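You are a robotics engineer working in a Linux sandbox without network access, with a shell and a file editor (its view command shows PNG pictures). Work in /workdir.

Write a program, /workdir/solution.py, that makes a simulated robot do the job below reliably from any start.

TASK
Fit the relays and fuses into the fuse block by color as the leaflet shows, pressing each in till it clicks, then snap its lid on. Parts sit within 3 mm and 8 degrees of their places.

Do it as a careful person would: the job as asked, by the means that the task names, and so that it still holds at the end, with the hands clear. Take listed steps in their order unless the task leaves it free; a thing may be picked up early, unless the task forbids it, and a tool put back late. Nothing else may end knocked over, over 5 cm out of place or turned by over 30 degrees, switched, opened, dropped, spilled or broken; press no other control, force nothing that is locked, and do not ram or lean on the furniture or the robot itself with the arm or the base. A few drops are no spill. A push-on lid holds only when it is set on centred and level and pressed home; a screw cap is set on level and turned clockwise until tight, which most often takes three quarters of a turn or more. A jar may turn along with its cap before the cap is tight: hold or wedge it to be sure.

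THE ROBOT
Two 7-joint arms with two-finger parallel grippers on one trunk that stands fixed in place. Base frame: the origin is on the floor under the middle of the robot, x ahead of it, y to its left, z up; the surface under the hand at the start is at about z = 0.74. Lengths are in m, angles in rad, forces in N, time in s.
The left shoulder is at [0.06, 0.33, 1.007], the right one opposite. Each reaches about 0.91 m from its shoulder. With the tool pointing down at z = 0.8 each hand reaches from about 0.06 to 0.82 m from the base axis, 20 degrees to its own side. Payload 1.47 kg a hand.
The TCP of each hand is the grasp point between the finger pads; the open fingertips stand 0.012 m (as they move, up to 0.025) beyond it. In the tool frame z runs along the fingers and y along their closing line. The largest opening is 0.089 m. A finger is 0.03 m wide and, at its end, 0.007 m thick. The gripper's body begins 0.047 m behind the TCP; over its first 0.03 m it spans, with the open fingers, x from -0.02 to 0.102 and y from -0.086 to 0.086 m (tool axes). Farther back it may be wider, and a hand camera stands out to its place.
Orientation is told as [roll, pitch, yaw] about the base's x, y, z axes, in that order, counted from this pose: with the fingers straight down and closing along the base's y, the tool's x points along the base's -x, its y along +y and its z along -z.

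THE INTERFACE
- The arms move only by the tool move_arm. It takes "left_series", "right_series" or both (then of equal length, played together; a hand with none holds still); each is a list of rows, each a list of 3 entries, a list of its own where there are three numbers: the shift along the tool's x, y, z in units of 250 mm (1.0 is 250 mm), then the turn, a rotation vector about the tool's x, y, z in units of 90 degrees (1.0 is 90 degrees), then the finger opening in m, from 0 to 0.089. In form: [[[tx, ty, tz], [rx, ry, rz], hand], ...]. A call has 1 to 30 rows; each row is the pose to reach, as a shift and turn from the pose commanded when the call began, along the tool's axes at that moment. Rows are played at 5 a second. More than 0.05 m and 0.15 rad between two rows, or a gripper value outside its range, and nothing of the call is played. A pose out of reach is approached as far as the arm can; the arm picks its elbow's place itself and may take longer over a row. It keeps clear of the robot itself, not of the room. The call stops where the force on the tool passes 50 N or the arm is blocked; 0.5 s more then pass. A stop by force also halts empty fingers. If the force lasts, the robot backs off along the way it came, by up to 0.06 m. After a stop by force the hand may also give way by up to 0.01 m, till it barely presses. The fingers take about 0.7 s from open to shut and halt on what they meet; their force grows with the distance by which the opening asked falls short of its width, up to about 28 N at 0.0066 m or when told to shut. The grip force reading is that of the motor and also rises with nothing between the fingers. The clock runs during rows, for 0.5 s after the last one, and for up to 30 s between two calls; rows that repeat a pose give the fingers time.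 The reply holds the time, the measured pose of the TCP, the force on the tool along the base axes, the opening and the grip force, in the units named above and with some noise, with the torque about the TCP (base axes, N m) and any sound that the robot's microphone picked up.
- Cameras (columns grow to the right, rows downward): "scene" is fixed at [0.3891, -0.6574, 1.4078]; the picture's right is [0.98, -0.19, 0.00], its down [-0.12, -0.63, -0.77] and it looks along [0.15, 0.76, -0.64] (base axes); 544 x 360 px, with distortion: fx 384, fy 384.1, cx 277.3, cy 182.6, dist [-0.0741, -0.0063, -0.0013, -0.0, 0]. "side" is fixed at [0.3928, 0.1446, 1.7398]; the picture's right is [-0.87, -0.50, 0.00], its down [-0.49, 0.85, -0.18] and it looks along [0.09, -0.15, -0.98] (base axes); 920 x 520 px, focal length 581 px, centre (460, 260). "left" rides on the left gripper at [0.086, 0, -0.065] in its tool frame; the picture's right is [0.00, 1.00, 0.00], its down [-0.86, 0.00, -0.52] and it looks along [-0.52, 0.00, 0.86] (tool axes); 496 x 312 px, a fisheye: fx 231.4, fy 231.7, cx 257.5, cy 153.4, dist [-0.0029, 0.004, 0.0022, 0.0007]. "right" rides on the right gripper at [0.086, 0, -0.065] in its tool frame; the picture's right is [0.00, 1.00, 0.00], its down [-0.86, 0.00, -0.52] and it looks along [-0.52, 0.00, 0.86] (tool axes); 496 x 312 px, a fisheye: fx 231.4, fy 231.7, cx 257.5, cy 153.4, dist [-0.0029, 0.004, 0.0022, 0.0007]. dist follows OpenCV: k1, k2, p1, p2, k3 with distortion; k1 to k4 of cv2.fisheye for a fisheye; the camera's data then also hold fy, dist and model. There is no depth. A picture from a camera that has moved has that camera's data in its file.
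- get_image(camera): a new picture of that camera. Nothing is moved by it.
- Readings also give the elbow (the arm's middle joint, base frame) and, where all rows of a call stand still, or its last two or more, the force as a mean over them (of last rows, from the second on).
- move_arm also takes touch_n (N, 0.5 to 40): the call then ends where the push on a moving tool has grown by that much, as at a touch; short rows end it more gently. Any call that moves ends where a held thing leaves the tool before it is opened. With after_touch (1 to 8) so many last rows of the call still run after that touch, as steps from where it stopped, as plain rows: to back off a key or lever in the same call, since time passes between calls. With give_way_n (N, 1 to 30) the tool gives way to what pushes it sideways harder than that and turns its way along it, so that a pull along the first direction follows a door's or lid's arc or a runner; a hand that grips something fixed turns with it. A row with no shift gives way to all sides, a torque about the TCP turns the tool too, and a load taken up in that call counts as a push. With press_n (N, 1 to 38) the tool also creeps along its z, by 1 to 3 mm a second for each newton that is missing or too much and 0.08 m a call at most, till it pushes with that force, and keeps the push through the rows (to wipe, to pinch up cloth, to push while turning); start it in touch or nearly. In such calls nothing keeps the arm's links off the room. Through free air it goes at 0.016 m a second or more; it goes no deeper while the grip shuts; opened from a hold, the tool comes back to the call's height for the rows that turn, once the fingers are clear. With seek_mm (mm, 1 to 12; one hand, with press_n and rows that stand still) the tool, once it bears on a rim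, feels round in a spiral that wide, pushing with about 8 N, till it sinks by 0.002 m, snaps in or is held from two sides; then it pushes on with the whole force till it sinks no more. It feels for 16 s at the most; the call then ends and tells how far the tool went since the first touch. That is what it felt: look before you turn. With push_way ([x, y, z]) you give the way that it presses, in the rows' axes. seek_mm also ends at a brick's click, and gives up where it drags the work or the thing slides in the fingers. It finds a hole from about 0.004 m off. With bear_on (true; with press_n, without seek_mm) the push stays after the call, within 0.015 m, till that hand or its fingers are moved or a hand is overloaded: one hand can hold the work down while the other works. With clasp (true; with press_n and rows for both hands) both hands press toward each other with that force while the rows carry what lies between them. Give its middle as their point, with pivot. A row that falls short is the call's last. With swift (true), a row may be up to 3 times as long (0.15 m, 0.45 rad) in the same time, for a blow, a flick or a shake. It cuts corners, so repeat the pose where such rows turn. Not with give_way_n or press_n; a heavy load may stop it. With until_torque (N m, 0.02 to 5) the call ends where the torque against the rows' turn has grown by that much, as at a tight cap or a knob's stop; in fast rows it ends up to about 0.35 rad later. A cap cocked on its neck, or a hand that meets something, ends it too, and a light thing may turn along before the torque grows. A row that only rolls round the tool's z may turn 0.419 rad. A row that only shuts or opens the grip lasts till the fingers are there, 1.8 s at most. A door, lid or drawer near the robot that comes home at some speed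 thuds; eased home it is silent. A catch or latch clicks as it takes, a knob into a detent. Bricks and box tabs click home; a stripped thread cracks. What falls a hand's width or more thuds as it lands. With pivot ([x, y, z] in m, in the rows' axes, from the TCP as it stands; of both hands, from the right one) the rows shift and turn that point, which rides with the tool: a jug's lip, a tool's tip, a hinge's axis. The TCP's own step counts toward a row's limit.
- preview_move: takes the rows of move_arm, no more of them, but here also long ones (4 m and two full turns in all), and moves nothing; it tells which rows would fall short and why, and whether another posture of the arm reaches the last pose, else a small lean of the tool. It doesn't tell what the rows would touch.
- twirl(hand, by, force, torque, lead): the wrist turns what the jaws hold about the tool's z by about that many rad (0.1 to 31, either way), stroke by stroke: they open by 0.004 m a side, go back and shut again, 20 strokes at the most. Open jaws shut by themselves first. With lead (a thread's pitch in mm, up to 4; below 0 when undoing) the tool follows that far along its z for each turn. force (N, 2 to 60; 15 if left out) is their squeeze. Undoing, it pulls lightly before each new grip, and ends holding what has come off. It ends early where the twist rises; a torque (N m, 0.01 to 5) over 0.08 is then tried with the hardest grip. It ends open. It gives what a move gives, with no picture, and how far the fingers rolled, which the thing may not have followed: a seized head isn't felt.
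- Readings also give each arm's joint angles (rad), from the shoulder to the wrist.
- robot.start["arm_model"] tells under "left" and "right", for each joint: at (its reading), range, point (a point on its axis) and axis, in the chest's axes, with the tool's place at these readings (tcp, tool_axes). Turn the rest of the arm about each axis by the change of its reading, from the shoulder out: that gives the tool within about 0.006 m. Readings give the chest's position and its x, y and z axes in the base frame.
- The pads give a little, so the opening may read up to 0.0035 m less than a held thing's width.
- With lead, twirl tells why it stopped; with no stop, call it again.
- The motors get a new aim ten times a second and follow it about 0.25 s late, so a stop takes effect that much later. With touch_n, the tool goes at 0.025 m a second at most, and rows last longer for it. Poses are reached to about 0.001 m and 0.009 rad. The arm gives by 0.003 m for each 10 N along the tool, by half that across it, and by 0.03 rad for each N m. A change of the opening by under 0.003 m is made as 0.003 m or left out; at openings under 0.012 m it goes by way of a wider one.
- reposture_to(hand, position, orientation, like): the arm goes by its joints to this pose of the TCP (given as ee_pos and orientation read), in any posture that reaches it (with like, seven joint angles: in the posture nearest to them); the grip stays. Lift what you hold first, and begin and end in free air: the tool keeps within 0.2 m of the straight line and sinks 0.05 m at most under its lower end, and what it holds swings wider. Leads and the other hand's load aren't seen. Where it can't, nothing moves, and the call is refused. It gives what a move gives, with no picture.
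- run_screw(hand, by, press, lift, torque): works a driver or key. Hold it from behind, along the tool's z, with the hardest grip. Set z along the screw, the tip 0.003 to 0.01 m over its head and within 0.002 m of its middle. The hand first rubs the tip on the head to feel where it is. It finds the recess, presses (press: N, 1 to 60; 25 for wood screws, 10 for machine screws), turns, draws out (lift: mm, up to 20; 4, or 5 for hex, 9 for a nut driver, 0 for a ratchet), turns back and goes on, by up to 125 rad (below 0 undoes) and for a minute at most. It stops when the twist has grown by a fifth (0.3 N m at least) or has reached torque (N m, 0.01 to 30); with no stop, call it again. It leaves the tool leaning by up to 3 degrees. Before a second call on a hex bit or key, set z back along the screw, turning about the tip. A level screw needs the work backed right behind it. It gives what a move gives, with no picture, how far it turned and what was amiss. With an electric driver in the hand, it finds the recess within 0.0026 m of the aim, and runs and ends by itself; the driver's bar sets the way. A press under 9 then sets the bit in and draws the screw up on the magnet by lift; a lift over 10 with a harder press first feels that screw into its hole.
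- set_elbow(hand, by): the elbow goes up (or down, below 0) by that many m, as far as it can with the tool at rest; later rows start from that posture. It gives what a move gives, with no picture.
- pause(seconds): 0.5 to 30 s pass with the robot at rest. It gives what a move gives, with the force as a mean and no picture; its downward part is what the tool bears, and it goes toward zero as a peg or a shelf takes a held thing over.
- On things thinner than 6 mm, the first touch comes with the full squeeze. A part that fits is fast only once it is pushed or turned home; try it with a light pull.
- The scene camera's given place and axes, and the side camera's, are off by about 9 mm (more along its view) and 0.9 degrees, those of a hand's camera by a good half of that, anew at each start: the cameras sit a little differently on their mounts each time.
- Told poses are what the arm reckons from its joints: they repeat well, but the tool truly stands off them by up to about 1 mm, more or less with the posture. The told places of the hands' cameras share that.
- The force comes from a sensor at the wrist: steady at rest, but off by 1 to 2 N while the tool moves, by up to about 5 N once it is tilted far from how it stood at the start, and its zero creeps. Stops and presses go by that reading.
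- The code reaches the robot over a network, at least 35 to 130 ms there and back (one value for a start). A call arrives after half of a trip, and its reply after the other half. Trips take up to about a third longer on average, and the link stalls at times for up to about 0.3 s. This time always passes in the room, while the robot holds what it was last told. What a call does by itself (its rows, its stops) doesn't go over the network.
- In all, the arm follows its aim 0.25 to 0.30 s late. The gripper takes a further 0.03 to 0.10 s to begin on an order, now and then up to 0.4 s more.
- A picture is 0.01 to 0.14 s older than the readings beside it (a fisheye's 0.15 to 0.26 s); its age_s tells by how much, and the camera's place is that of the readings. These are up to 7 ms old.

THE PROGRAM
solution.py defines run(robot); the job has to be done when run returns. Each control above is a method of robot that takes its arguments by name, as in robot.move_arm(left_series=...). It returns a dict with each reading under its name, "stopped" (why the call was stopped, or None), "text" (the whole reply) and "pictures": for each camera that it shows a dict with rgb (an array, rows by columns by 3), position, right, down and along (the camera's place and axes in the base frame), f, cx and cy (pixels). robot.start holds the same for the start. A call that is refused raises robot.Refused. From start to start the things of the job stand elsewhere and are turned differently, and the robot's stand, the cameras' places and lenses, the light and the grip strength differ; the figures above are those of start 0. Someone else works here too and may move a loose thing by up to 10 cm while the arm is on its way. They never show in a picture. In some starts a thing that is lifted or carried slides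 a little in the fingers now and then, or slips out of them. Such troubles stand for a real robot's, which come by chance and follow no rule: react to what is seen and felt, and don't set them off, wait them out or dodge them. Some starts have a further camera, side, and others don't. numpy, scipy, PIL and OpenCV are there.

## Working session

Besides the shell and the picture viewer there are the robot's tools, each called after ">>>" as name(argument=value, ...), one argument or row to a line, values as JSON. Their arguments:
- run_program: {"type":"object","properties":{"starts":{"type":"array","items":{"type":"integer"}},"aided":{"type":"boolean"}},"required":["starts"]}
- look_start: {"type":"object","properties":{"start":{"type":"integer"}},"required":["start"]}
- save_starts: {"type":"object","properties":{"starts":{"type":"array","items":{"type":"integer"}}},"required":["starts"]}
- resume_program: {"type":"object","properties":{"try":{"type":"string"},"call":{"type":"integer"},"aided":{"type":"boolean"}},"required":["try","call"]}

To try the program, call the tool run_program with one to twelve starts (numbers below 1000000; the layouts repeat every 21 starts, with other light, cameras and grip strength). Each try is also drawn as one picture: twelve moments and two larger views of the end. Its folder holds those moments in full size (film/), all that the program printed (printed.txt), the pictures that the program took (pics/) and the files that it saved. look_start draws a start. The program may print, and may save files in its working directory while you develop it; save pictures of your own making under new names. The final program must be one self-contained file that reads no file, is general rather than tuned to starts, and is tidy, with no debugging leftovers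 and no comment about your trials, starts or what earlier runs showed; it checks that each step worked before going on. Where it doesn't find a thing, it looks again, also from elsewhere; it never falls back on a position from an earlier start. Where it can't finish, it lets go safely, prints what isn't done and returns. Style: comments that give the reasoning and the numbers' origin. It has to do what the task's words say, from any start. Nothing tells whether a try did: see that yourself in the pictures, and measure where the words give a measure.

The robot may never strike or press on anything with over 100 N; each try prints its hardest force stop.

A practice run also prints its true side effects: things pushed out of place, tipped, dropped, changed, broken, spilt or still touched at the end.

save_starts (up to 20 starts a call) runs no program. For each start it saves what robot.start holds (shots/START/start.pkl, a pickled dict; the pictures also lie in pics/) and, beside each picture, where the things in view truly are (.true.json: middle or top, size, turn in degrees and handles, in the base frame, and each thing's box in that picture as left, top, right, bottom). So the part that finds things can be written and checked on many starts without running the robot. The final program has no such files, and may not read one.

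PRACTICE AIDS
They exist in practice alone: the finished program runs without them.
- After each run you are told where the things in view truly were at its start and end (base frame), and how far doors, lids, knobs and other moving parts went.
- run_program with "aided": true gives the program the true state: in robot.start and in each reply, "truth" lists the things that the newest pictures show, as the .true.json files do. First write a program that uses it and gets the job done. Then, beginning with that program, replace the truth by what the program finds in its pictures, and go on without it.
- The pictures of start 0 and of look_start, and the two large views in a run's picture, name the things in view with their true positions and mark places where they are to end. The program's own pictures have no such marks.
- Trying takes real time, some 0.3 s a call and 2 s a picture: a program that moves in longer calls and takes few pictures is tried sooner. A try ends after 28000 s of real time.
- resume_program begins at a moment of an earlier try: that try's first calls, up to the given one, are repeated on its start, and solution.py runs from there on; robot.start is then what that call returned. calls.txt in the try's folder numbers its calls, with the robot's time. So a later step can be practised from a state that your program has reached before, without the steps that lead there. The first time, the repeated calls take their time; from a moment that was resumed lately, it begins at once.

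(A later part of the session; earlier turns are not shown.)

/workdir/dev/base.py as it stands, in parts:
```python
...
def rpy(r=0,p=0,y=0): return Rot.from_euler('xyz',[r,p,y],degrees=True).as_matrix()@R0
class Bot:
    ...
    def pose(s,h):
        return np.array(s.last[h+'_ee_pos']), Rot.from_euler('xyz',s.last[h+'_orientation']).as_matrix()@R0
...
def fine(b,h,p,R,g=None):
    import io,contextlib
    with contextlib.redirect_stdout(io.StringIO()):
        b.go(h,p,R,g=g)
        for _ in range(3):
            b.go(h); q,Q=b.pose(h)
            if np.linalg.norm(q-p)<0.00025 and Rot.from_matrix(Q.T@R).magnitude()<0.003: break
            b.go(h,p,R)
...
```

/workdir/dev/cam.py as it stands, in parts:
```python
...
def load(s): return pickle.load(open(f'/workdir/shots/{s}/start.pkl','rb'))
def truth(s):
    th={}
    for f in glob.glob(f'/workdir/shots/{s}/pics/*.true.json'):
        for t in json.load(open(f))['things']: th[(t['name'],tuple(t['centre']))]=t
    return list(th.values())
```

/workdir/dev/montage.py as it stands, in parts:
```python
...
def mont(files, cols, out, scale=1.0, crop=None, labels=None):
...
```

```bash
cd /workdir; cat dev/base.py dev/cam.py dev/montage.py dev/ba.py; cat shots/0/pics/000_left.true.json | head -80
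```

```text
import numpy as np, pickle, time
from scipy.spatial.transform import Rotation as Rot
R0=np.diag([-1.,1,-1])
def rpy(r=0,p=0,y=0): return Rot.from_euler('xyz',[r,p,y],degrees=True).as_matrix()@R0
class Bot:
    def __init__(s,robot):
        s.r=robot; s.last=robot.start; s.grip={h:min(0.089,robot.start[h+'_finger_gap']) for h in('left','right')}; s.shots=[]
    def pose(s,h):
        return np.array(s.last[h+'_ee_pos']), Rot.from_euler('xyz',s.last[h+'_orientation']).as_matrix()@R0
    def rows(s,h,p,R,g,n=None,step=0.03,astep=0.12):
        p0,Rc=s.pose(h); d=Rc.T@(np.array(p)-p0); w=Rot.from_matrix(Rc.T@R).as_rotvec()
        if n is None: n=max(1,int(np.ceil(max(np.linalg.norm(d)/step,np.linalg.norm(w)/astep))))
        return [[list(d*k/n/0.25),list(w*k/n/(np.pi/2)),g] for k in range(1,n+1)]
    def go(s,h,p=None,R=None,g=None,step=0.03,**kw):
        p0,Rc=s.pose(h)
        if p is None: p=p0
        if R is None: R=Rc
        if g is not None: s.grip[h]=g
        for _ in range(4):
            rows=s.rows(h,p,R,s.grip[h],step=step)
            s.last=s.r.move_arm(**{h+'_series':rows[:30]},**kw)
            if len(rows)<=30 or s.last['stopped']: break
        q,Q=s.pose(h)
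        print(h,'go',np.round(p,4),'err mm',np.round((q-p)*1e3,1),'deg %.2f'%np.degrees(Rot.from_matrix(Q.T@R).magnitude()),'t',s.last['t'],'F',s.last[h+'_wrist_force'],'gap',s.last[h+'_finger_gap'],s.last['stopped'])
        return s.last
    def shot(s,c,tag=''):
        r=s.r.get_image(camera=c)
        s.shots.append(dict(tag=tag,cam=c,state={k:v for k,v in s.last.items() if k not in('pictures','text')},**{k:v for k,v in r.items()}))
        return r['pictures'][c]
    def save(s): pickle.dump(s.shots,open('shots.pkl','wb'))
def tool(z,y):
    z=np.array(z,float)/np.linalg.norm(z); y=np.array(y,float)/np.linalg.norm(y); return np.stack([np.cross(y,z),y,z],1)
def fine(b,h,p,R,g=None):
    import io,contextlib
    with contextlib.redirect_stdout(io.StringIO()):
        b.go(h,p,R,g=g)
        for _ in range(3):
            b.go(h); q,Q=b.pose(h)
            if np.linalg.norm(q-p)<0.00025 and Rot.from_matrix(Q.T@R).magnitude()<0.003: break
            b.go(h,p,R)
def extra(r):
    return [l[:70] for l in extra0(r)]
def extra0(r):
    return [l for l in r['text'].split('\n') if not l.startswith(('t:','left_','right_','chest','left joints','right joints'))]
def down(b,h,d,step=0.001,**kw):
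    n=int(np.ceil(abs(d)/step)); rows=[[[0,0,d*k/n/0.25],[0,0,0],b.grip[h]] for k in range(1,n+1)]
    r=b.last=b.r.move_arm(**{h+'_series':rows},**kw)
    return r
def rep(b,h,tag=''):
    r=b.last; print(tag,r[h+'_ee_pos'],'F',r[h+'_wrist_force'],'gap',r[h+'_finger_gap'],r[h+'_grasp_force'],extra(r))
def grip(b,h,g):
    b.grip[h]=g; b.last=b.r.move_arm(**{h+'_series':[[[0,0,0],[0,0,0],g]]*3})
def nudge(b,h,d,**kw):
    p,R=b.pose(h); v=list(R.T@np.array(d,float)/0.25)
    b.last=b.r.move_arm(**{h+'_series':[[v,[0,0,0],b.grip[h]]]*3},**kw); return b.last
def tru(b,name,c='side'):
    r=b.r.get_image(camera=c); print([(t['centre'],t['yaw'],t['tilt'],t['foot_top_z']) for t in r['truth'] if t['name']==name])
import numpy as np, cv2, pickle, json, glob
def project(p, X):
    X=np.asarray(X,float); d=X-np.asarray(p['position'])
    x=d@np.asarray(p['right']); y=d@np.asarray(p['down']); z=d@np.asarray(p['along'])
    fy=p.get('fy',p['f']); m=p.get('model'); 
    if m=='fisheye':
        r=np.hypot(x,y)+1e-12; th=np.arctan2(r,z); k=p['dist']; t2=th*th
        s=th*(1+t2*(k[0]+t2*(k[1]+t2*(k[2]+t2*k[3]))))/r
        u,v=x*s,y*s
    else:
        u,v=x/z,y/z
        if m=='radial':
            k1,k2,p1,p2,k3=p['dist']; r2=u*u+v*v; s=1+r2*(k1+r2*(k2+r2*k3))
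            u,v=u*s+2*p1*u*v+p2*(r2+2*u*u), v*s+p1*(r2+2*v*v)+2*p2*u*v
    return np.stack([u*p['f']+p['cx'],v*fy+p['cy']],-1)
def ortho(p,x0,x1,y0,y1,z,res):
    xs=np.arange(x1,x0,-res); ys=np.arange(y1,y0,-res)
    X,Y=np.meshgrid(xs,ys,indexing='ij')
    uv=project(p,np.stack([X,Y,np.full_like(X,z)],-1)).astype(np.float32)
    return cv2.remap(p['rgb'],uv[...,0],uv[...,1],cv2.INTER_CUBIC)
def load(s): return pickle.load(open(f'/workdir/shots/{s}/start.pkl','rb'))
def truth(s):
    th={}
    for f in glob.glob(f'/workdir/shots/{s}/pics/*.true.json'):
        for t in json.load(open(f))['things']: th[(t['name'],tuple(t['centre']))]=t
    return list(th.values())
import cv2, numpy as np, sys, os
def mont(files, cols, out, scale=1.0, crop=None, labels=None):
    ims=[]
    for i,f in enumerate(files):
        im=cv2.imread(f) if isinstance(f,str) else f
        if im is None: continue
        if crop: im=im[crop[1]:crop[3],crop[0]:crop[2]]
        im=cv2.resize(im,None,fx=scale,fy=scale,interpolation=cv2.INTER_CUBIC if scale>1 else cv2.INTER_AREA)
        cv2.putText(im,labels[i] if labels else (f[-30:] if isinstance(f,str) else str(i)),(3,14),0,0.45,(0,255,255),1)
        ims.append(im)
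    H=max(i.shape[0] for i in ims);W=max(i.shape[1] for i in ims)
    rows=(len(ims)+cols-1)//cols
    o=np.zeros((rows*H,cols*W,3),np.uint8)
    for k,im in enumerate(ims):
        o[(k//cols)*H:(k//cols)*H+im.shape[0],(k%cols)*W:(k%cols)*W+im.shape[1]]=im
    cv2.imwrite(out,o)
import sys; sys.path.insert(0,'/workdir/dev')
from cam import *; from montage import *
from scipy.spatial.transform import Rotation as Rot
from scipy.optimize import least_squares
def corrected(p,e):
    C=np.stack([p['right'],p['down'],p['along']],1)
    C2=C@Rot.from_rotvec(e[3:]).as_matrix()
    q=dict(p); q['position']=p['position']+C@e[:3]; q['right'],q['down'],q['along']=C2.T
    return q
if __name__=='__main__':
    S=pickle.load(open('runs/005_start0/shots.pkl','rb'))
    out={}
    for h in('right','left'):
        V=[s['pictures'][h] for s in S if s['cam']==h and s['tag']=='cal']
        e=np.zeros(6)
        for it in range(3):
            # patches round labels (block top) and strip slots
            W=[corrected(p,e) for p in V]
            obs=[];P=[]
            for z,box in((0.770,(0.48,0.61,-0.10,0.16)),(0.757,(0.46,0.74,0.21,0.26)),(0.757,(0.46,0.74,-0.2,-0.15))):
                res=0.0005
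                O=[cv2.cvtColor(ortho(p,box[0]-.02,box[1]+.02,box[2]-.02,box[3]+.02,z,res),cv2.COLOR_RGB2GRAY).astype(np.float32) for p in W]
                ref=O[8]
                pts=cv2.goodFeaturesToTrack(cv2.GaussianBlur(ref,(0,0),2),60,0.03,16,blockSize=15).reshape(-1,2).astype(int)
                for u,v in pts:
                    r=14;m=22 if it==0 else 8
                    if min(u,v)<r+m or u>=ref.shape[1]-r-m or v>=ref.shape[0]-r-m: continue
                    T=ref[v-r:v+r+1,u-r:u+r+1]; ob=[]
                    for k,o in enumerate(O):
                        c=cv2.matchTemplate(o[v-r-m:v+r+m+1,u-r-m:u+r+m+1],T,cv2.TM_CCOEFF_NORMED)
                        j,i=np.unravel_index(c.argmax(),c.shape)
                        if c[j,i]<0.85 or min(i,j)==0 or max(i,j)==2*m: continue
                        di=0.5*(c[j,i-1]-c[j,i+1])/(c[j,i-1]-2*c[j,i]+c[j,i+1]); dj=0.5*(c[j-1,i]-c[j+1,i])/(c[j-1,i]-2*c[j,i]+c[j+1,i])
                        X=np.array([box[1]+.02-(v+j+dj-m)*res,box[3]+.02-(u+i+di-m)*res,z])
                        ob.append((k,*project(W[k],X)))
                    if len(ob)>=6:
                        obs+=[(len(P),*o) for o in ob]; P.append([box[1]+.02-v*res,box[3]+.02-u*res,z])
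            obs=np.array(obs);P=np.array(P);pi=obs[:,0].astype(int);vi=obs[:,1].astype(int)
            def f(x):
                Q=x[6:].reshape(-1,3); r=np.zeros((len(obs),2))
                for k,p in enumerate(V):
                    m=vi==k; r[m]=project(corrected(p,x[:6]),Q[pi[m]])-obs[m,2:]
                return r.ravel()
            sol=least_squares(f,np.r_[e,P.ravel()],loss='cauchy',f_scale=0.4,x_scale=0.001,max_nfev=40)
            e=sol.x[:6]; r=f(sol.x).reshape(-1,2); Q=sol.x[6:].reshape(-1,3)
            print(h,len(P),len(obs),np.round(e*1e3,2),'med',np.median(np.hypot(*r.T)),'z',np.round(np.median(Q[P[:,2]>.76,2]),4),np.round(np.median(Q[P[:,2]<.76,2]),4))
        print([np.round(np.median(r[vi==k],0),2).tolist() for k in range(len(V))])
        out[h]=e
    pickle.dump(out,open('dev/he0.pkl','wb'))
{"time_s": 0.0, "things": [{"name": "red fuse", "centre": [0.633, 0.235, 0.762], "size": [0.009, 0.029, 0.034], "yaw": 0.0, "tilt": 0, "foot_top_z": [0.745, 0.779], "box": [246, 197, 264, 209]}, {"name": "yellow fuse", "centre": [0.455, 0.097, 0.744], "size": [0.009, 0.029, 0.034], "yaw": 133.0, "tilt": 90, "foot_top_z": [0.74, 0.749], "box": [146, 86, 174, 116]}, {"name": "blue fuse", "centre": [0.647, 0.313, 0.744], "size": [0.009, 0.029, 0.034], "yaw": 99.0, "tilt": 90, "foot_top_z": [0.74, 0.749], "box": [287, 191, 307, 208]}, {"name": "green fuse", "centre": [0.553, 0.235, 0.762], "size": [0.009, 0.029, 0.034], "yaw": 0.0, "tilt": 0, "foot_top_z": [0.745, 0.779], "box": [243, 159, 264, 171]}, {"name": "brown fuse", "centre": [0.332, 0.065, 0.744], "size": [0.009, 0.029, 0.034], "yaw": 141.0, "tilt": 90, "foot_top_z": [0.74, 0.749], "box": [114, 3, 146, 40]}, {"name": "orange fuse", "centre": [0.611, 0.163, 0.744], "size": [0.009, 0.029, 0.034], "yaw": 48.0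, "tilt": 90, "foot_top_z": [0.74, 0.749], "box": [202, 174, 224, 194]}, {"name": "white fuse", "centre": [0.728, 0.181, 0.744], "size": [0.009, 0.029, 0.034], "yaw": -176.0, "tilt": 90, "foot_top_z": [0.74, 0.749], "box": [221, 222, 237, 235]}, {"name": "black relay", "centre": [0.672, -0.282, 0.754], "size": [0.028, 0.028, 0.037], "yaw": -45.0, "tilt": 90, "foot_top_z": [0.74, 0.768], "box": [44, 188, 61, 208]}, {"name": "grey relay", "centre": [0.577, -0.293, 0.754], "size": [0.028, 0.028, 0.037], "yaw": -8.0, "tilt": 90, "foot_top_z": [0.74, 0.768], "box": [24, 158, 41, 176]}, {"name": "black relay", "centre": [0.506, -0.249, 0.754], "size": [0.028, 0.028, 0.037], "yaw": -10.0, "tilt": 90, "foot_top_z": [0.74, 0.768], "box": [22, 129, 40, 150]}, {"name": "purple relay", "centre": [0.735, -0.245, 0.748], "size": [0.016, 0.023, 0.037], "yaw": 6.0, "tilt": 90, "foot_top_z": [0.74, 0.755], "box": [65, 208, 79, 223]}, {"name": "teal relay", "centre": [0.449, -0.034, 0.748], "size": [0.016, 0.023, 0.037], "yaw": -111.0, "tilt": 90, "foot_top_z": [0.74, 0.755], "box": [80, 95, 103, 117]}, {"name": "fuse block lid", "centre": [0.7, 0.03, 0.767], "size": [0.236, 0.116, 0.055], "yaw": -90.0, "tilt": 0, "foot_top_z": [0.74, 0.795], "box": [95, 190, 217, 250]}, {"name": "spacer sleeve", "centre": [0.503, -0.39, 0.751], "size": [0.016, 0.016, 0.022], "yaw": -90.0, "tilt": 0, "foot_top_z": [0.74, 0.762], "box": [0, 136, 10, 146]}, {"name": "carbon drag washer", "centre": [0.58, -0.393, 0.761], "size": [0.031, 0.031, 0.002], "yaw": -90.0, "tilt": 0, "foot_top_z": [0.76, 0.762], "box": [10, 163, 18, 174]}, {"name": "decoy wing", "centre": [0.466, 0.6, 0.759], "size": [0.084, 0.016, 0.22], "yaw": -180.0, "tilt": 90, "foot_top_z": [0.751, 0.767], "box": [410, 88, 489, 141]}]}
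```

View /workdir/start0/pics/000_side.png

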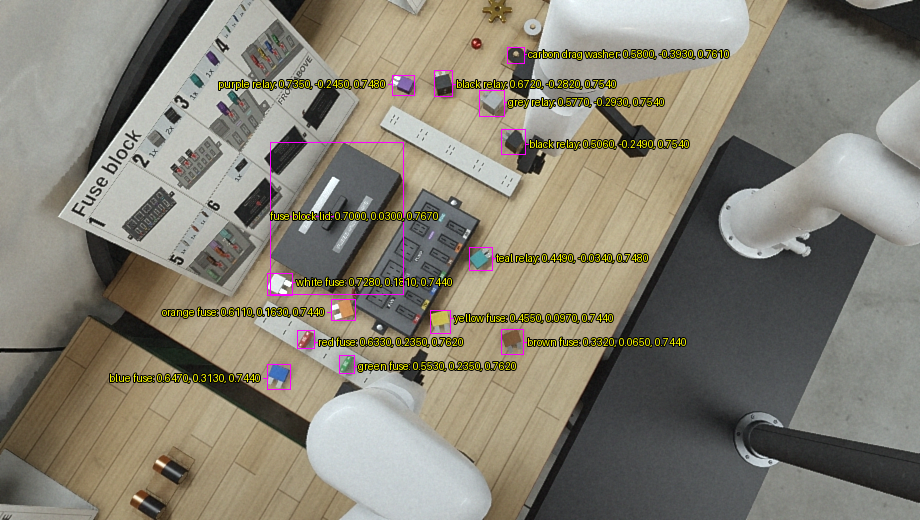

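View /workdir/start0/pics/000_scene.png

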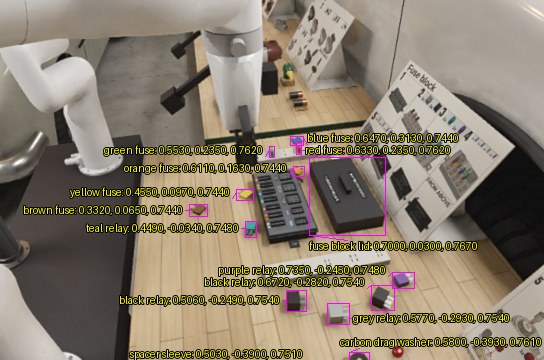

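```bash
cd /workdir; cat > dev/t1.py <<'E'
import sys; sys.path.insert(0,'dev')
from cam import *; from montage import *
S=pickle.load(open('runs/005_start0/shots.pkl','rb'))
V=[s['pictures'][s['cam']]['rgb'][...,::-1].copy() for s in S if s['tag']=='cal']
mont(V[:12],3,'view/a.png',1.2)
S=pickle.load(open('runs/004_start0/shots.pkl','rb'))
V=[s['pictures'][s['cam']]['rgb'][...,::-1].copy() for s in S]
print(len(V))
mont(V[:12],3,'view/b.png',1.2)
E
python dev/t1.py; cat solution.py | tail -60
```

```text
14
        return r['pictures'][c]
    def save(s): pickle.dump(s.shots,open('shots.pkl','wb'))
def tool(z,y):
    z=np.array(z,float)/np.linalg.norm(z); y=np.array(y,float)/np.linalg.norm(y); return np.stack([np.cross(y,z),y,z],1)
def fine(b,h,p,R,g=None):
    import io,contextlib
    with contextlib.redirect_stdout(io.StringIO()):
        b.go(h,p,R,g=g)
        for _ in range(3):
            b.go(h); q,Q=b.pose(h)
            if np.linalg.norm(q-p)<0.00025 and Rot.from_matrix(Q.T@R).magnitude()<0.003: break
            b.go(h,p,R)
def extra(r):
    return [l[:70] for l in extra0(r)]
def extra0(r):
    return [l for l in r['text'].split('\n') if not l.startswith(('t:','left_','right_','chest','left joints','right joints'))]
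def down(b,h,d,step=0.001,**kw):
    n=int(np.ceil(abs(d)/step)); rows=[[[0,0,d*k/n/0.25],[0,0,0],b.grip[h]] for k in range(1,n+1)]
    r=b.last=b.r.move_arm(**{h+'_series':rows},**kw)
    return r
def rep(b,h,tag=''):
    r=b.last; print(tag,r[h+'_ee_pos'],'F',r[h+'_wrist_force'],'gap',r[h+'_finger_gap'],r[h+'_grasp_force'],extra(r))
def grip(b,h,g):
    b.grip[h]=g; b.last=b.r.move_arm(**{h+'_series':[[[0,0,0],[0,0,0],g]]*3})
def nudge(b,h,d,**kw):
    p,R=b.pose(h); v=list(R.T@np.array(d,float)/0.25)
    b.last=b.r.move_arm(**{h+'_series':[[v,[0,0,0],b.grip[h]]]*3},**kw); return b.last
def tru(b,name,c='side'):
    r=b.r.get_image(camera=c); print([(t['centre'],t['yaw'],t['tilt'],t['foot_top_z']) for t in r['truth'] if t['name']==name])
def camat(b,h,cam,R):
    fine(b,h,np.array(cam)-R@np.array([0.086,0,-0.065]),R); rep(b,h); b.shot(h,'geo')
def run(robot):
    b=Bot(robot)
    P=np.array([0.42,0.1,0.95])
    fine(b,'left',P,rpy(0,0,90),g=0.04)
    fine(b,'right',[0.42,-0.25,1.0],rpy(0,0,-90)); fine(b,'right',[0.42,-0.25,1.0],rpy(0,0,-180)); fine(b,'right',[0.42,-0.25,1.0],rpy(0,0,-270))
    R=Rot.from_euler('x',59,degrees=True).as_matrix()@rpy(0,0,-270)
    print(R@np.array([-0.52,0,0.856]))
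    camat(b,'right',[0.42,-0.10,0.99],R)
    for g in(0.0,0.089):
        grip(b,'left',g); b.shot('right','geo')
    grip(b,'left',0.04)
    fine(b,'left',P,rpy(0,0,180)); b.shot('right','geo')
    camat(b,'right',[0.42,-0.12,1.05],R)
    fine(b,'left',P,rpy(0,0,90)); b.shot('right','geo')
    fine(b,'left',[0.35,0.4,1.0],rpy(0,0,0))
    fine(b,'right',[0.42,-0.25,1.0],rpy(0,0,-180)); fine(b,'right',[0.42,-0.25,1.0],rpy(0,0,-90))
    fine(b,'right',[0.42,-0.1,0.9],rpy(0,0,0))
    camat(b,'right',[0.27,0.0,0.80],rpy(0,-22,0))
    fine(b,'right',[0.42,-0.1,0.9],rpy(0,0,0))
    fine(b,'right',[0.6,-0.2,0.9],rpy(0,0,-90));fine(b,'right',[0.6,-0.2,0.9],rpy(0,0,-180));fine(b,'right',[0.6,-0.2,0.9],rpy(0,0,-270))
    camat(b,'right',[0.62,-0.22,0.845],Rot.from_euler('x',20,degrees=True).as_matrix()@rpy(0,0,-270))
    fine(b,'right',[0.6,-0.2,0.9],rpy(0,0,-270))
    camat(b,'right',[0.75,-0.32,0.93],Rot.from_euler('xy',[25,-15],degrees=True).as_matrix()@rpy(0,0,-270))
    fine(b,'right',[0.45,-0.3,0.95],rpy(0,0,-180))
    fine(b,'left',[0.6,0.2,0.9],rpy(0,0,90));fine(b,'left',[0.6,0.2,0.9],rpy(0,0,180))
    camat(b,'left',[0.70,0.13,0.90],rpy(0,0,180))
    fine(b,'left',[0.6,0.2,0.9],rpy(0,0,270))
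    camat(b,'left',[0.60,0.28,0.855],Rot.from_euler('x',-15,degrees=True).as_matrix()@rpy(0,0,270))
    b.save()
```

View /workdir/view/a.png

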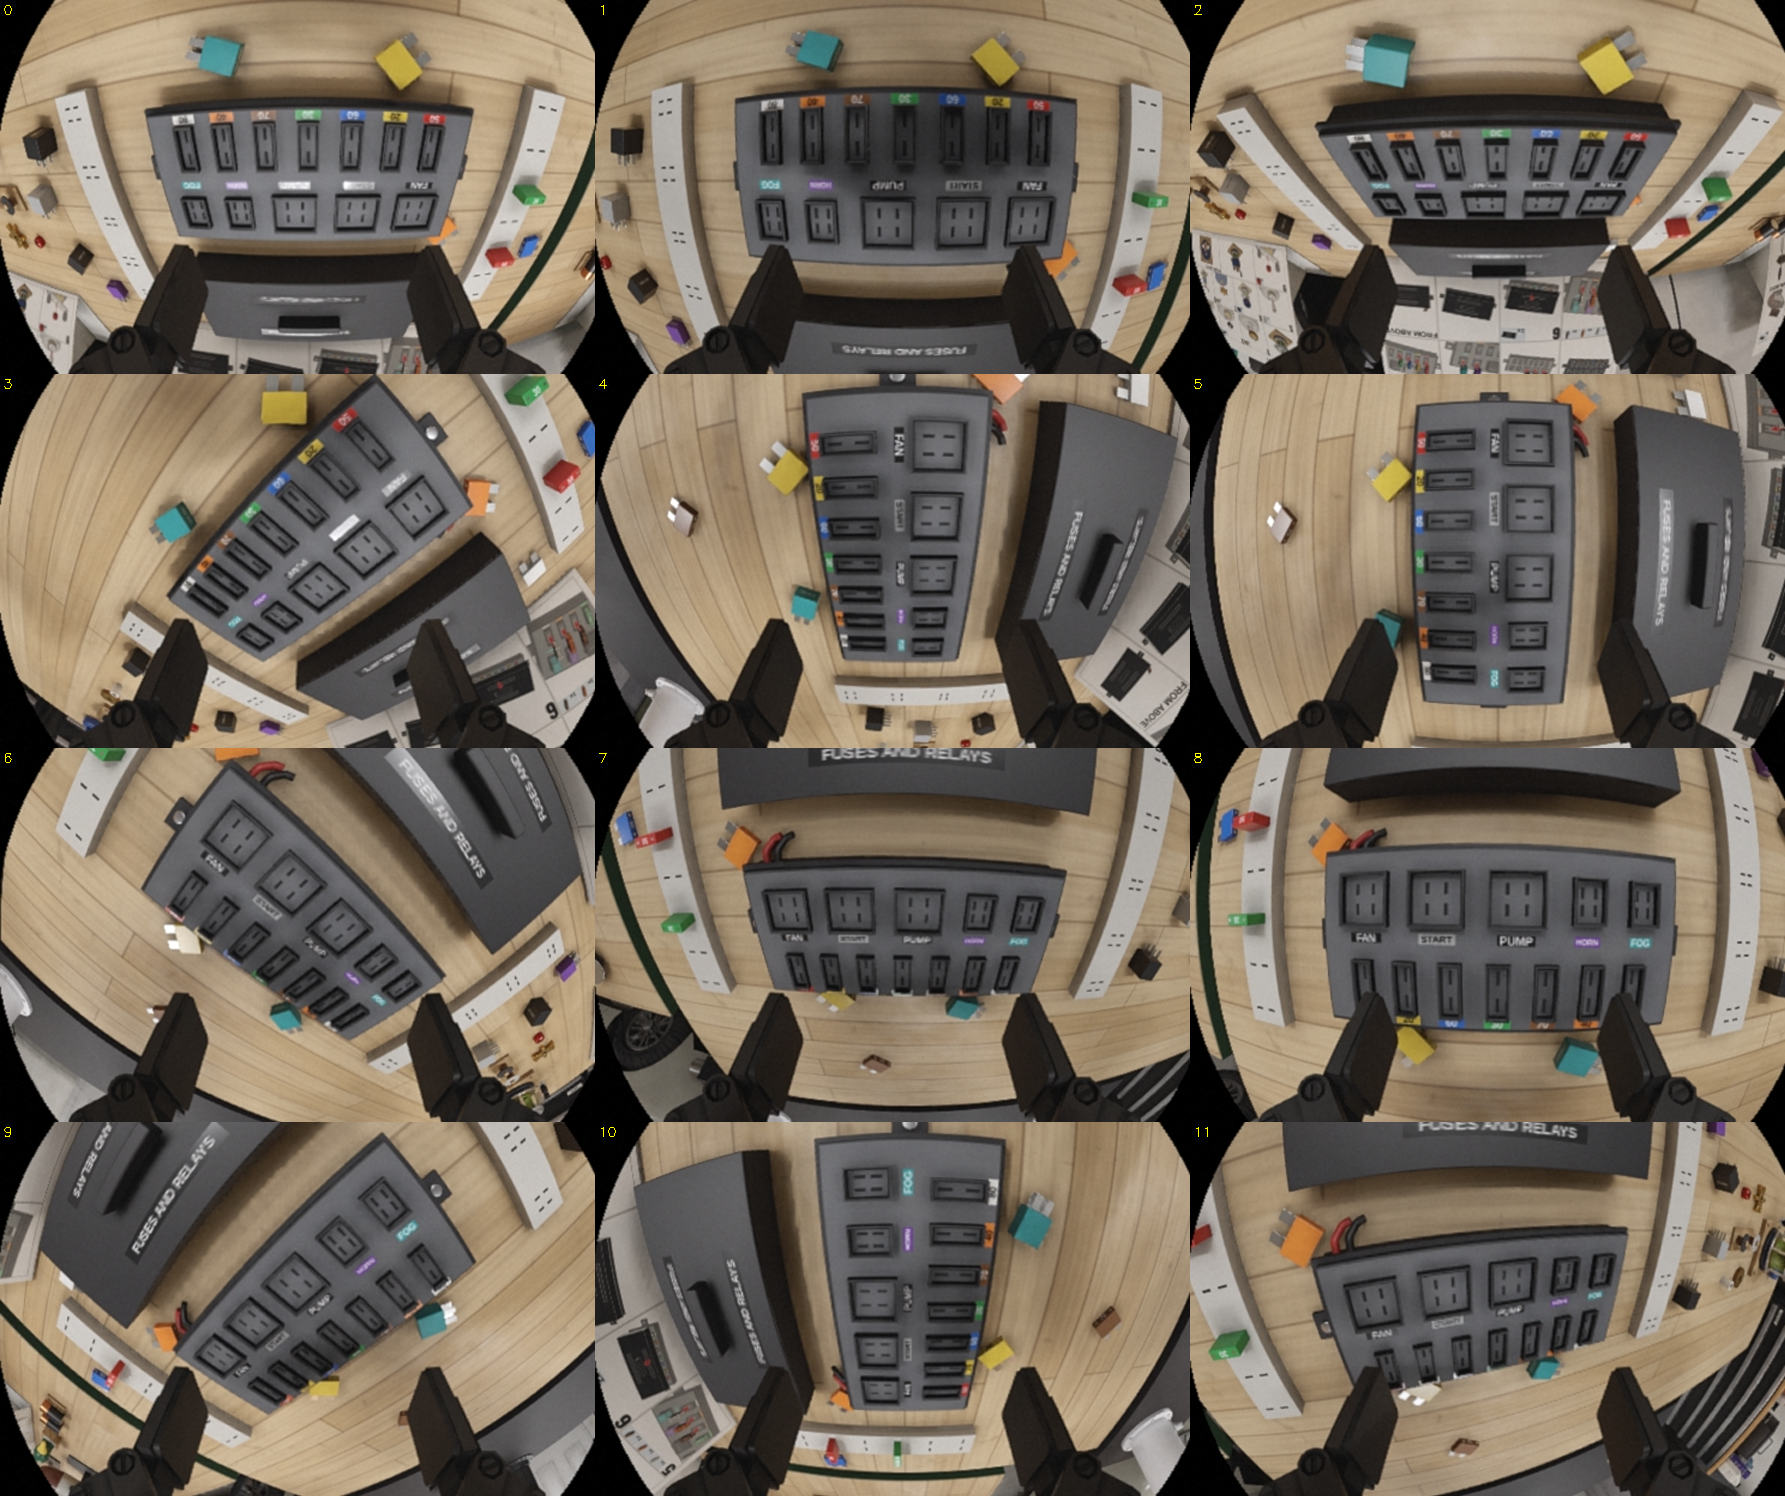

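View /workdir/view/b.png

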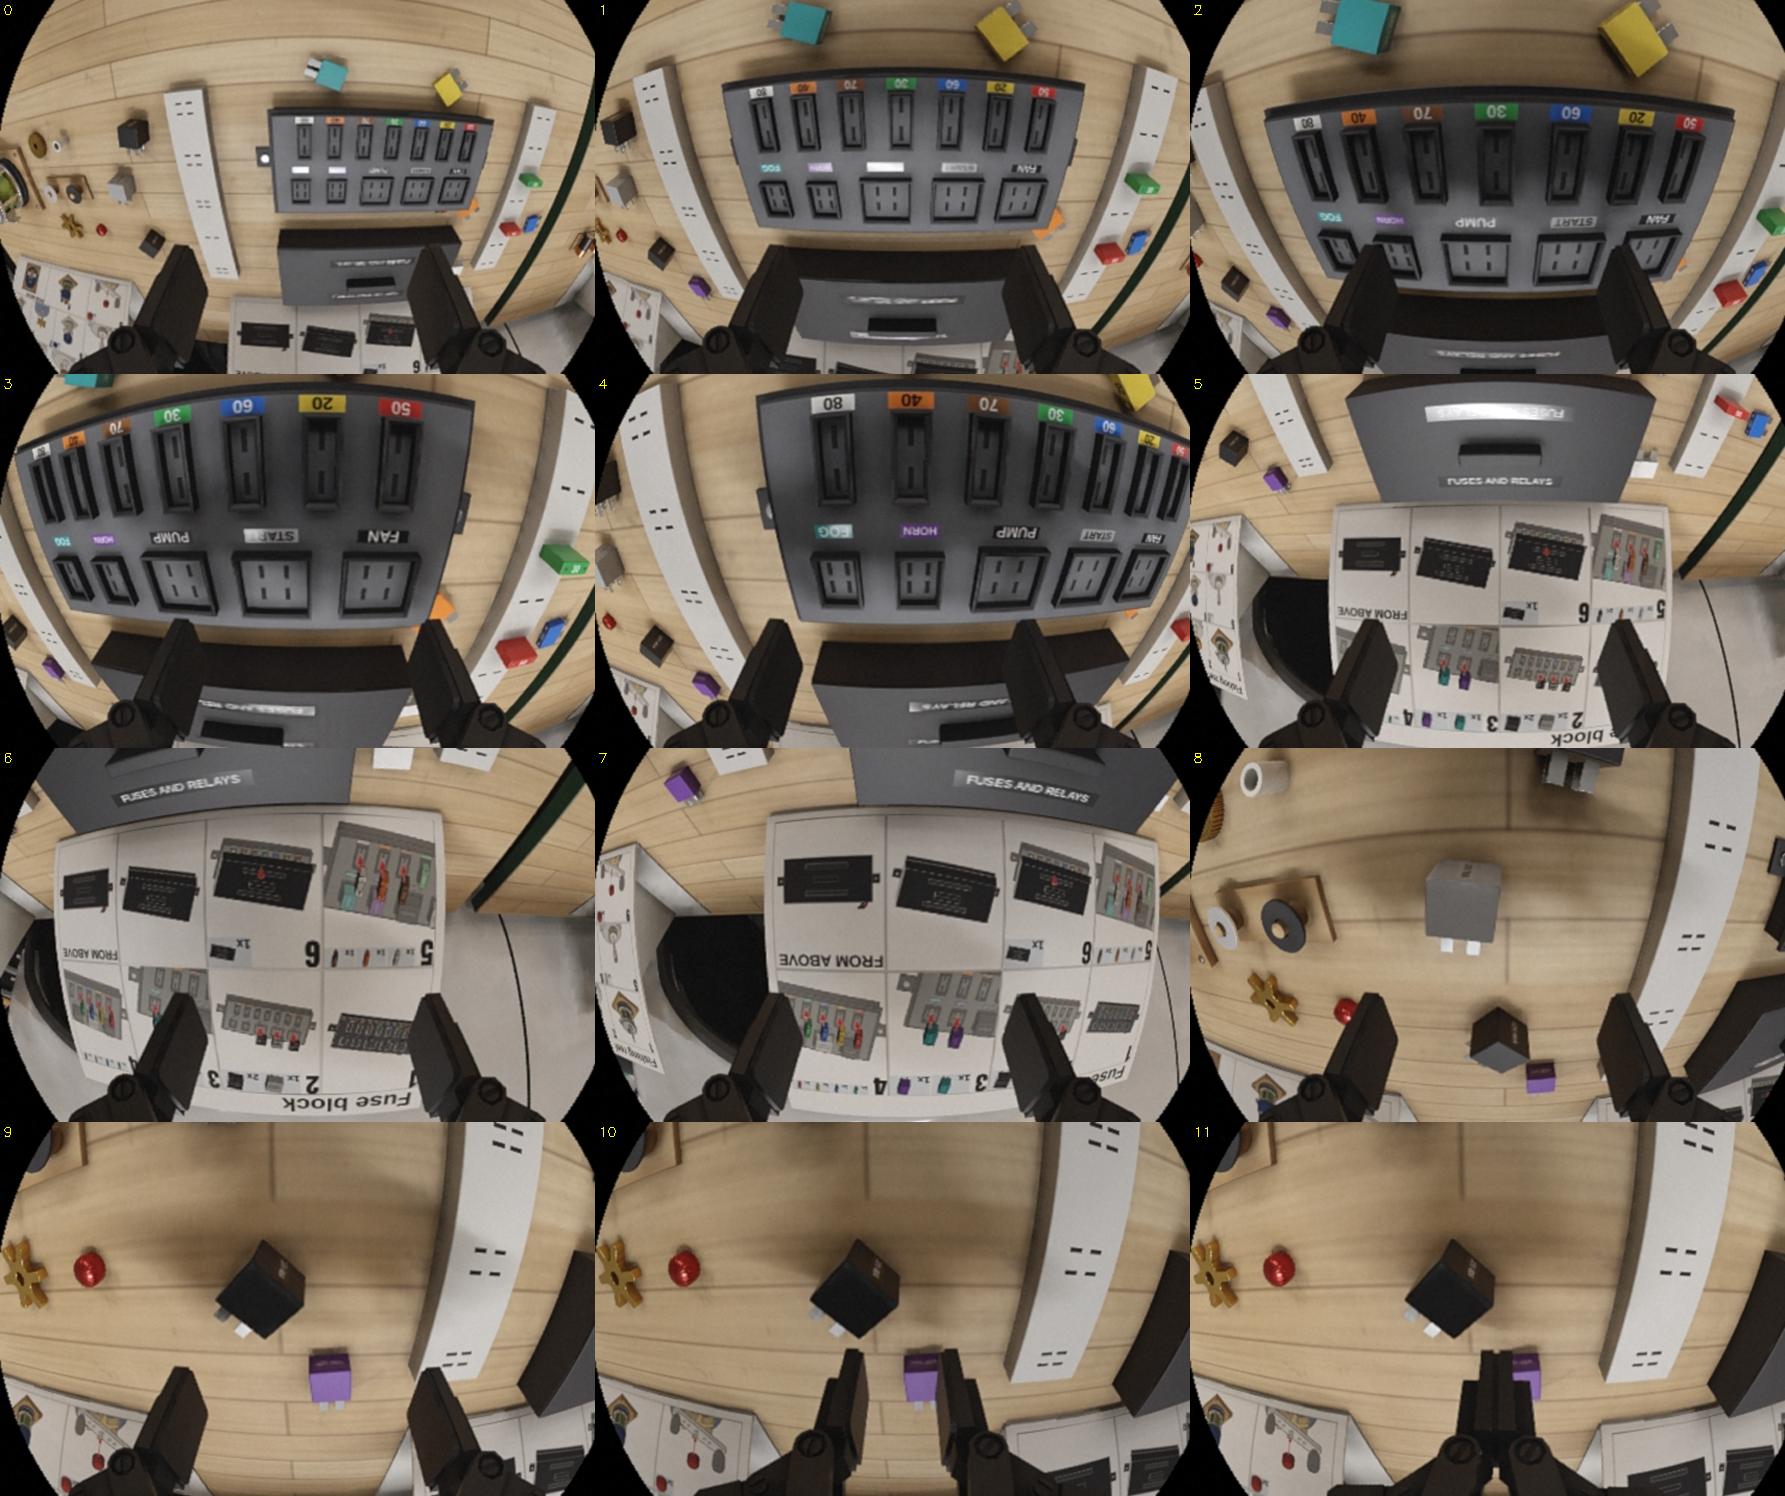

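```bash
cd /workdir; df -h . | tail -1; ls runs/009_start0 runs/009_start0/pics | head -40; cat > dev/t1.py <<'E'
import sys; sys.path.insert(0,'dev')
from cam import *
for s in range(21):
    T=truth(s); names={t['name'] for t in T}
    b=[t for t in T if t['name']=='fuse block']
    l=[t for t in T if t['name']=='fuse block lid'][0]
    st=load(s)
    print(s,'block',b[0]['centre'] if b else None,b[0]['yaw'] if b else None,'lid',l['centre'][:2],l['yaw'],'stand',[(t['name'][:3]+t['name'][-1],t['centre'][:2],round(np.hypot(t['centre'][0]-.06,abs(t['centre'][1])-.33),3)) for t in T if t['name'].endswith(('fuse','relay')) and t['tilt']<45], 'odd',[(t['name'],t['tilt'],t['foot_top_z']) for t in T if t['name'].endswith(('fuse','relay')) and 45<t['tilt'] and abs(t['tilt']-90)>3])
print(sorted({t['name'] for s in range(21) for t in truth(s)}))
print(st['arm_model']['left'])
E
python dev/t1.py
```

```text
/dev/vda        252G  1.7G   80G   3% /
runs/009_start0:
calls.txt
film
film.png
pics
printed.txt
shots.pkl
solution.py

runs/009_start0/pics:
000_left.json
000_left.png
000_right.json
000_right.png
000_scene.json
000_scene.png
000_side.json
000_side.png
041_right.json
041_right.png
044_right.json
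044_right.png
046_right.json
046_right.png
057_right.json
057_right.png
066_right.json
066_right.png
075_right.json
075_right.png
116_right.json
116_right.png
157_right.json
157_right.png
174_right.json
174_right.png
206_left.json
206_left.png
222_left.json
222_left.png
0 block None None lid [0.7, 0.03] -90.0 stand [('rede', [0.633, 0.235], np.float64(0.581)), ('gree', [0.553, 0.235], np.float64(0.502))] odd []
1 block None None lid [0.7, 0.03] -90.0 stand [] odd [('green fuse', 103, [0.74, 0.756])]
2 block None None lid [0.7, -0.02] -90.0 stand [] odd []
3 block None None lid [0.68, -0.08] -85.0 stand [] odd []
4 block None None lid [0.698, 0.048] -88.0 stand [] odd []
5 block None None lid [0.669, -0.063] -90.0 stand [('blay', [0.651, -0.275], np.float64(0.594)), ('grey', [0.535, -0.275], np.float64(0.478))] odd []
6 block None None lid [0.7, -0.02] -90.0 stand [('rede', [0.633, 0.185], np.float64(0.591)), ('grey', [0.535, -0.225], np.float64(0.486))] odd []
7 block None None lid [0.727, -0.161] -93.0 stand [('grey', [0.585, -0.325], np.float64(0.525))] odd []
8 block None None lid [0.738, -0.101] -91.0 stand [('rede', [0.683, 0.085], np.float64(0.669))] odd []
9 block None None lid [0.7, -0.02] -90.0 stand [('whie', [0.673, 0.185], np.float64(0.63))] odd []
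10 block None None lid [0.691, 0.1] -90.0 stand [('rede', [0.633, 0.285], np.float64(0.575)), ('orae', [0.593, 0.285], np.float64(0.535))] odd []
11 block None None lid [0.728, -0.052] -93.0 stand [('rede', [0.683, 0.185], np.float64(0.64)), ('gree', [0.603, 0.185], np.float64(0.562))] odd []
12 block None None lid [0.75, -0.081] -89.0 stand [('gree', [0.603, 0.135], np.float64(0.577))] odd []
13 block None None lid [0.75, 0.03] -90.0 stand [('rede', [0.683, 0.235], np.float64(0.63)), ('yele', [0.563, 0.235], np.float64(0.512))] odd []
14 block None None lid [0.747, 0.082] -88.0 stand [('blay', [0.701, -0.125], np.float64(0.673))] odd [('green fuse', 85, [0.739, 0.758])]
15 block None None lid [0.761, -0.149] 89.0 stand [('gree', [0.603, 0.085], np.float64(0.596))] odd []
16 block None None lid [0.716, 0.089] -88.0 stand [('blay', [0.701, -0.125], np.float64(0.673))] odd []
17 block None None lid [0.694, -0.013] -85.0 stand [('blue', [0.713, 0.185], np.float64(0.669)), ('gree', [0.553, 0.185], np.float64(0.514))] odd [('yellow fuse', 105, [0.74, 0.757])]
18 block None None lid [0.684, 0.086] -86.0 stand [('orae', [0.593, 0.285], np.float64(0.535)), ('grey', [0.535, -0.125], np.float64(0.517)), ('teay', [0.593, -0.125], np.float64(0.571))] odd [('yellow fuse', 102, [0.74, 0.756])]
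19 block None None lid [0.754, 0.027] -89.0 stand [('orae', [0.643, 0.235], np.float64(0.591))] odd []
20 block None None lid [0.706, -0.057] -86.0 stand [('grey', [0.535, -0.225], np.float64(0.486))] odd [('yellow fuse', 101, [0.74, 0.756])]
['black relay', 'blue fuse', 'brown fuse', 'carbon drag washer', 'decoy battery', 'decoy wing', 'fuse block leaflet', 'fuse block lid', 'green fuse', 'grey relay', 'knurled handle nut', 'main gear', 'orange fuse', 'purple relay', 'red fuse', 'spacer sleeve', 'steel drag washer', 'teal relay', 'white fuse', 'yellow fuse']
{'at': [0.65834, -0.34016, -0.25185, 2.01673, -0.08395, 1.45543, -2.71119], 'range': [[-3.05433, 3.05433], [-2.02458, 2.05949], [-3.05433, 3.05433], [-0.05236, 3.15905], [-3.05433, 3.05433], [-1.65806, 3.10669], [-3.05433, 3.05433]], 'point': [[0.06, 0.33, 0.0], [0.06, 0.33, 0.0], [-0.0173, 0.3898, 0.2762], [0.0286, 0.3708, 0.2932], [0.3486, 0.2312, 0.3305], [0.3486, 0.2312, 0.3305], [0.4177, 0.1995, 0.2335]], 'axis': [[0.0, 0.0, -1.0], [0.6118, 0.7911, 0.0], [0.2639, -0.2041, -0.9427], [0.4066, 0.9098, -0.0831], [-0.903, 0.414, 0.1151], [0.4168, 0.909, 0.0001], [-0.0001, -0.0001, 1.0]], 'slides': [False, False, False, False, False, False, False], 'tcp': [0.4177, 0.1995, 0.0837], 'tool_axes': [[-1.0, -0.0005, -0.0001], [-0.0005, 1.0, 0.0001], [0.0001, 0.0001, -1.0]]}
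```

```bash
cd /workdir; cp dev/base.py solution.py; cat >> solution.py <<'E'
def pv(b,h,poses):
    p0,Rc=b.pose(h)
    rows=[[list(Rc.T@(np.array(p)-p0)/0.25),list(Rot.from_matrix(Rc.T@R).as_rotvec()/(np.pi/2)),0.04] for p,R in poses]
    t=time.time()
    try: r=b.r.preview_move(**{h+'_series':rows}); print({k:v for k,v in r.items() if k!='pictures'},round(time.time()-t,2))
    except Exception as e: print('EXC',e)
def J(b,h,tag): print(tag,h,b.last[h+'_ee_pos'],b.last[h+'_joint angles'],b.last[h+'_elbow'],b.last[h+" joints allow a turn about the tool's z of"],b.last['t'],b.last['stopped'])
def run(robot):
    b=Bot(robot)
    pv(b,'left',[([0.5,0.3,0.8],rpy())])
    pv(b,'left',[([0.06+r,0.33,0.765],rpy(0,0,90)) for r in(0.7,0.71,0.715,0.72,0.725,0.73,0.74)])
    pv(b,'left',[([0.5,0.33,0.8],rpy(0,0,-y)) for y in(0,5,10,15,20,30,40,60)])
    pv(b,'left',[([0.5,0.33,0.8],rpy(0,0,y)) for y in(0,90,180,270,320,330,340,350,360,370,380,400)])
    pv(b,'left',[([x,0.3,0.76],rpy(0,0,90)) for x in(0.4,0.3,0.25,0.2,0.15)])
    pv(b,'right',[([x,-0.3,0.76],rpy(0,0,0)) for x in(0.4,0.3,0.25,0.2,0.15)])
    fine(b,'left',[0.28,0.40,1.05],rpy(0,0,90)); J(b,'left','park')
    fine(b,'right',[0.28,-0.40,1.05],rpy(0,0,-90)); J(b,'right','park')
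    for lean in(0,20):
      for x,y in((0.38,0.0),(0.32,-0.05)):
        L=Rot.from_euler('y',lean,degrees=True).as_matrix()
        for yaw in(0,90,180,270):
            fine(b,'left',[0.38,0.15,0.93],rpy(0,0,yaw))
            if yaw==90: continue
            fine(b,'left',[x,y,0.86],L@Rot.from_euler('x',-45,degrees=True).as_matrix()@rpy(0,0,yaw)); J(b,'left',(lean,x,y,yaw))
            fine(b,'left',[0.38,0.15,0.93],rpy(0,0,yaw)); J(b,'left','   back')
        for yaw in(180,90): fine(b,'left',[0.38,0.15,0.93],rpy(0,0,yaw))
E
```

```text
(no output)
```

>>> run_program(
  starts=[0],
)

```text
start 0: the program ran to its end; ended at 385 s after 350 calls; force stops 0; side effects: none; picture: runs/010_start0/film.png
truly, at the start (base frame, m): red fuse middle [0.633, 0.235, 0.762], turned 0.0 degrees; yellow fuse middle [0.455, 0.097, 0.744], turned 133.0 degrees; blue fuse middle [0.647, 0.313, 0.744], turned 99.0 degrees; green fuse middle [0.553, 0.235, 0.762], turned 0.0 degrees; brown fuse middle [0.332, 0.065, 0.744], turned 141.0 degrees; orange fuse middle [0.611, 0.163, 0.744], turned 48.0 degrees; white fuse middle [0.728, 0.181, 0.744], turned -176.0 degrees; black relay middle [0.672, -0.282, 0.754], turned -45.0 degrees; grey relay middle [0.577, -0.293, 0.754], turned -8.0 degrees; black relay middle [0.506, -0.249, 0.754], turned -10.0 degrees; purple relay middle [0.735, -0.245, 0.748], turned 6.0 degrees; teal relay middle [0.449, -0.034, 0.748], turned -111.0 degrees; fuse block lid middle [0.7, 0.03, 0.767], turned -90.0 degrees; spacer sleeve middle [0.503, -0.39, 0.751], turned -90.0 degrees; carbon drag washer middle [0.58, -0.393, 0.761], turned -90.0 degrees; decoy wing middle [0.466, 0.6, 0.759], turned -180.0 degrees
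truly, at the end (base frame, m): red fuse middle [0.633, 0.235, 0.762], turned 0.0 degrees; yellow fuse middle [0.455, 0.097, 0.744], turned 133.0 degrees; blue fuse middle [0.647, 0.313, 0.744], turned 99.0 degrees; green fuse middle [0.553, 0.235, 0.762], turned 0.0 degrees; brown fuse middle [0.332, 0.065, 0.744], turned 141.0 degrees; orange fuse middle [0.611, 0.163, 0.744], turned 48.0 degrees; white fuse middle [0.728, 0.181, 0.744], turned -176.0 degrees; black relay middle [0.672, -0.282, 0.754], turned -45.0 degrees; grey relay middle [0.577, -0.293, 0.754], turned -8.0 degrees; black relay middle [0.506, -0.249, 0.754], turned -10.0 degrees; purple relay middle [0.735, -0.245, 0.748], turned 6.0 degrees; teal relay middle [0.449, -0.034, 0.748], turned -111.0 degrees; fuse block lid middle [0.7, 0.03, 0.767], turned -90.0 degrees; spacer sleeve middle [0.503, -0.39, 0.751], turned -90.0 degrees; main gear middle [0.503, -0.465, 0.744], turned -90.0 degrees; carbon drag washer middle [0.58, -0.393, 0.761], turned -90.0 degrees
back left [0.3802, 0.1502, 0.9302] [1.386, -0.454, -0.813, 2.452, -0.377, 1.037, -2.32] [0.0797, 0.4308, 1.2859] [1.222, -5.76] 129.3 None
(0, 0.32, -0.05, 180) left [0.3204, -0.05, 0.8602] [1.452, -0.017, -0.581, 2.541, 1.627, 0.469, -0.604] [0.0929, 0.295, 1.3011] [2.443, -3.665] 150.7 None
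   back left [0.3801, 0.1505, 0.9302] [0.887, -0.325, -0.358, 2.461, -0.131, 0.988, 0.614] [0.0449, 0.378, 1.3] [4.363, -2.618] 157.9 None
(0, 0.32, -0.05, 270) left [0.3199, -0.0505, 0.8605] [1.201, -0.016, -0.328, 2.541, 1.63, 0.475, 0.958] [0.0918, 0.2942, 1.3009] [4.014, -2.094] 173.4 None
   back left [0.3799, 0.1503, 0.9301] [0.677, -0.307, -0.155, 2.463, -0.058, 0.981, 2.126] [0.035, 0.3609, 1.302] [5.934, -1.047] 182.2 None
(20, 0.38, 0.0, 0) left [0.3806, -0.0008, 0.8597] [2.232, -0.831, -1.717, 2.463, 0.052, 0.438, -2.635] [0.2369, 0.473, 1.1991] [1.222, -6.283] 214.3 None
   back left [0.3806, 0.1498, 0.9299] [1.454, -0.473, -0.869, 2.442, -0.415, 1.058, -2.279] [0.088, 0.4368, 1.283] [1.222, -5.76] 221.4 None
(20, 0.38, 0.0, 180) left [0.3797, -0.0003, 0.8603] [1.086, 0.162, -0.611, 2.361, 1.251, 1.0, -0.297] [0.1291, 0.2649, 1.2889] [2.793, -3.316] 245.3 None
   back left [0.3794, 0.1502, 0.9295] [0.922, -0.328, -0.384, 2.461, -0.15, 0.99, 0.639] [0.0471, 0.3799, 1.3] [4.363, -2.618] 252.5 None
(20, 0.38, 0.0, 270) left [0.3797, -0.0002, 0.8602] [0.829, 0.138, -0.344, 2.368, 1.225, 0.955, 1.292] [0.1329, 0.2762, 1.29] [4.363, -1.745] 267.9 None
   back left [0.3803, 0.1491, 0.9305] [0.759, -0.305, -0.232, 2.454, -0.087, 0.99, 2.155] [0.04, 0.3661, 1.3022] [5.934, -1.047] 275.1 None
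(20, 0.32, -0.05, 0) left [0.3204, -0.0495, 0.8604] [2.347, -0.852, -1.689, 2.581, -0.059, 0.218, -2.435] [0.2549, 0.4541, 1.1951] [1.396, -6.283] 307.4 None
   back left [0.3806, 0.1497, 0.9305] [1.541, -0.524, -0.941, 2.433, -0.475, 1.087, -2.234] [0.0988, 0.4512, 1.276] [1.222, -5.76] 314.8 None
(20, 0.32, -0.05, 180) left [0.3197, -0.0501, 0.8599] [1.251, 0.084, -0.55, 2.45, 1.379, 0.829, -0.253] [0.108, 0.273, 1.295] [2.793, -3.316] 338.9 None
   back left [0.3797, 0.1492, 0.9298] [0.976, -0.335, -0.44, 2.459, -0.162, 0.991, 0.654] [0.05, 0.3848, 1.2991] [4.363, -2.618] 346.1 None
(20, 0.32, -0.05, 270) left [0.3194, -0.0509, 0.8604] [1.025, 0.077, -0.318, 2.45, 1.365, 0.815, 1.319] [0.111, 0.2769, 1.2949] [4.363, -1.745] 361.5 None
   back left [0.3805, 0.1489, 0.9299] [0.784, -0.305, -0.257, 2.454, -0.091, 0.99, 2.157] [0.0409, 0.3671, 1.3021] [5.934, -0.873] 368.7 None
```

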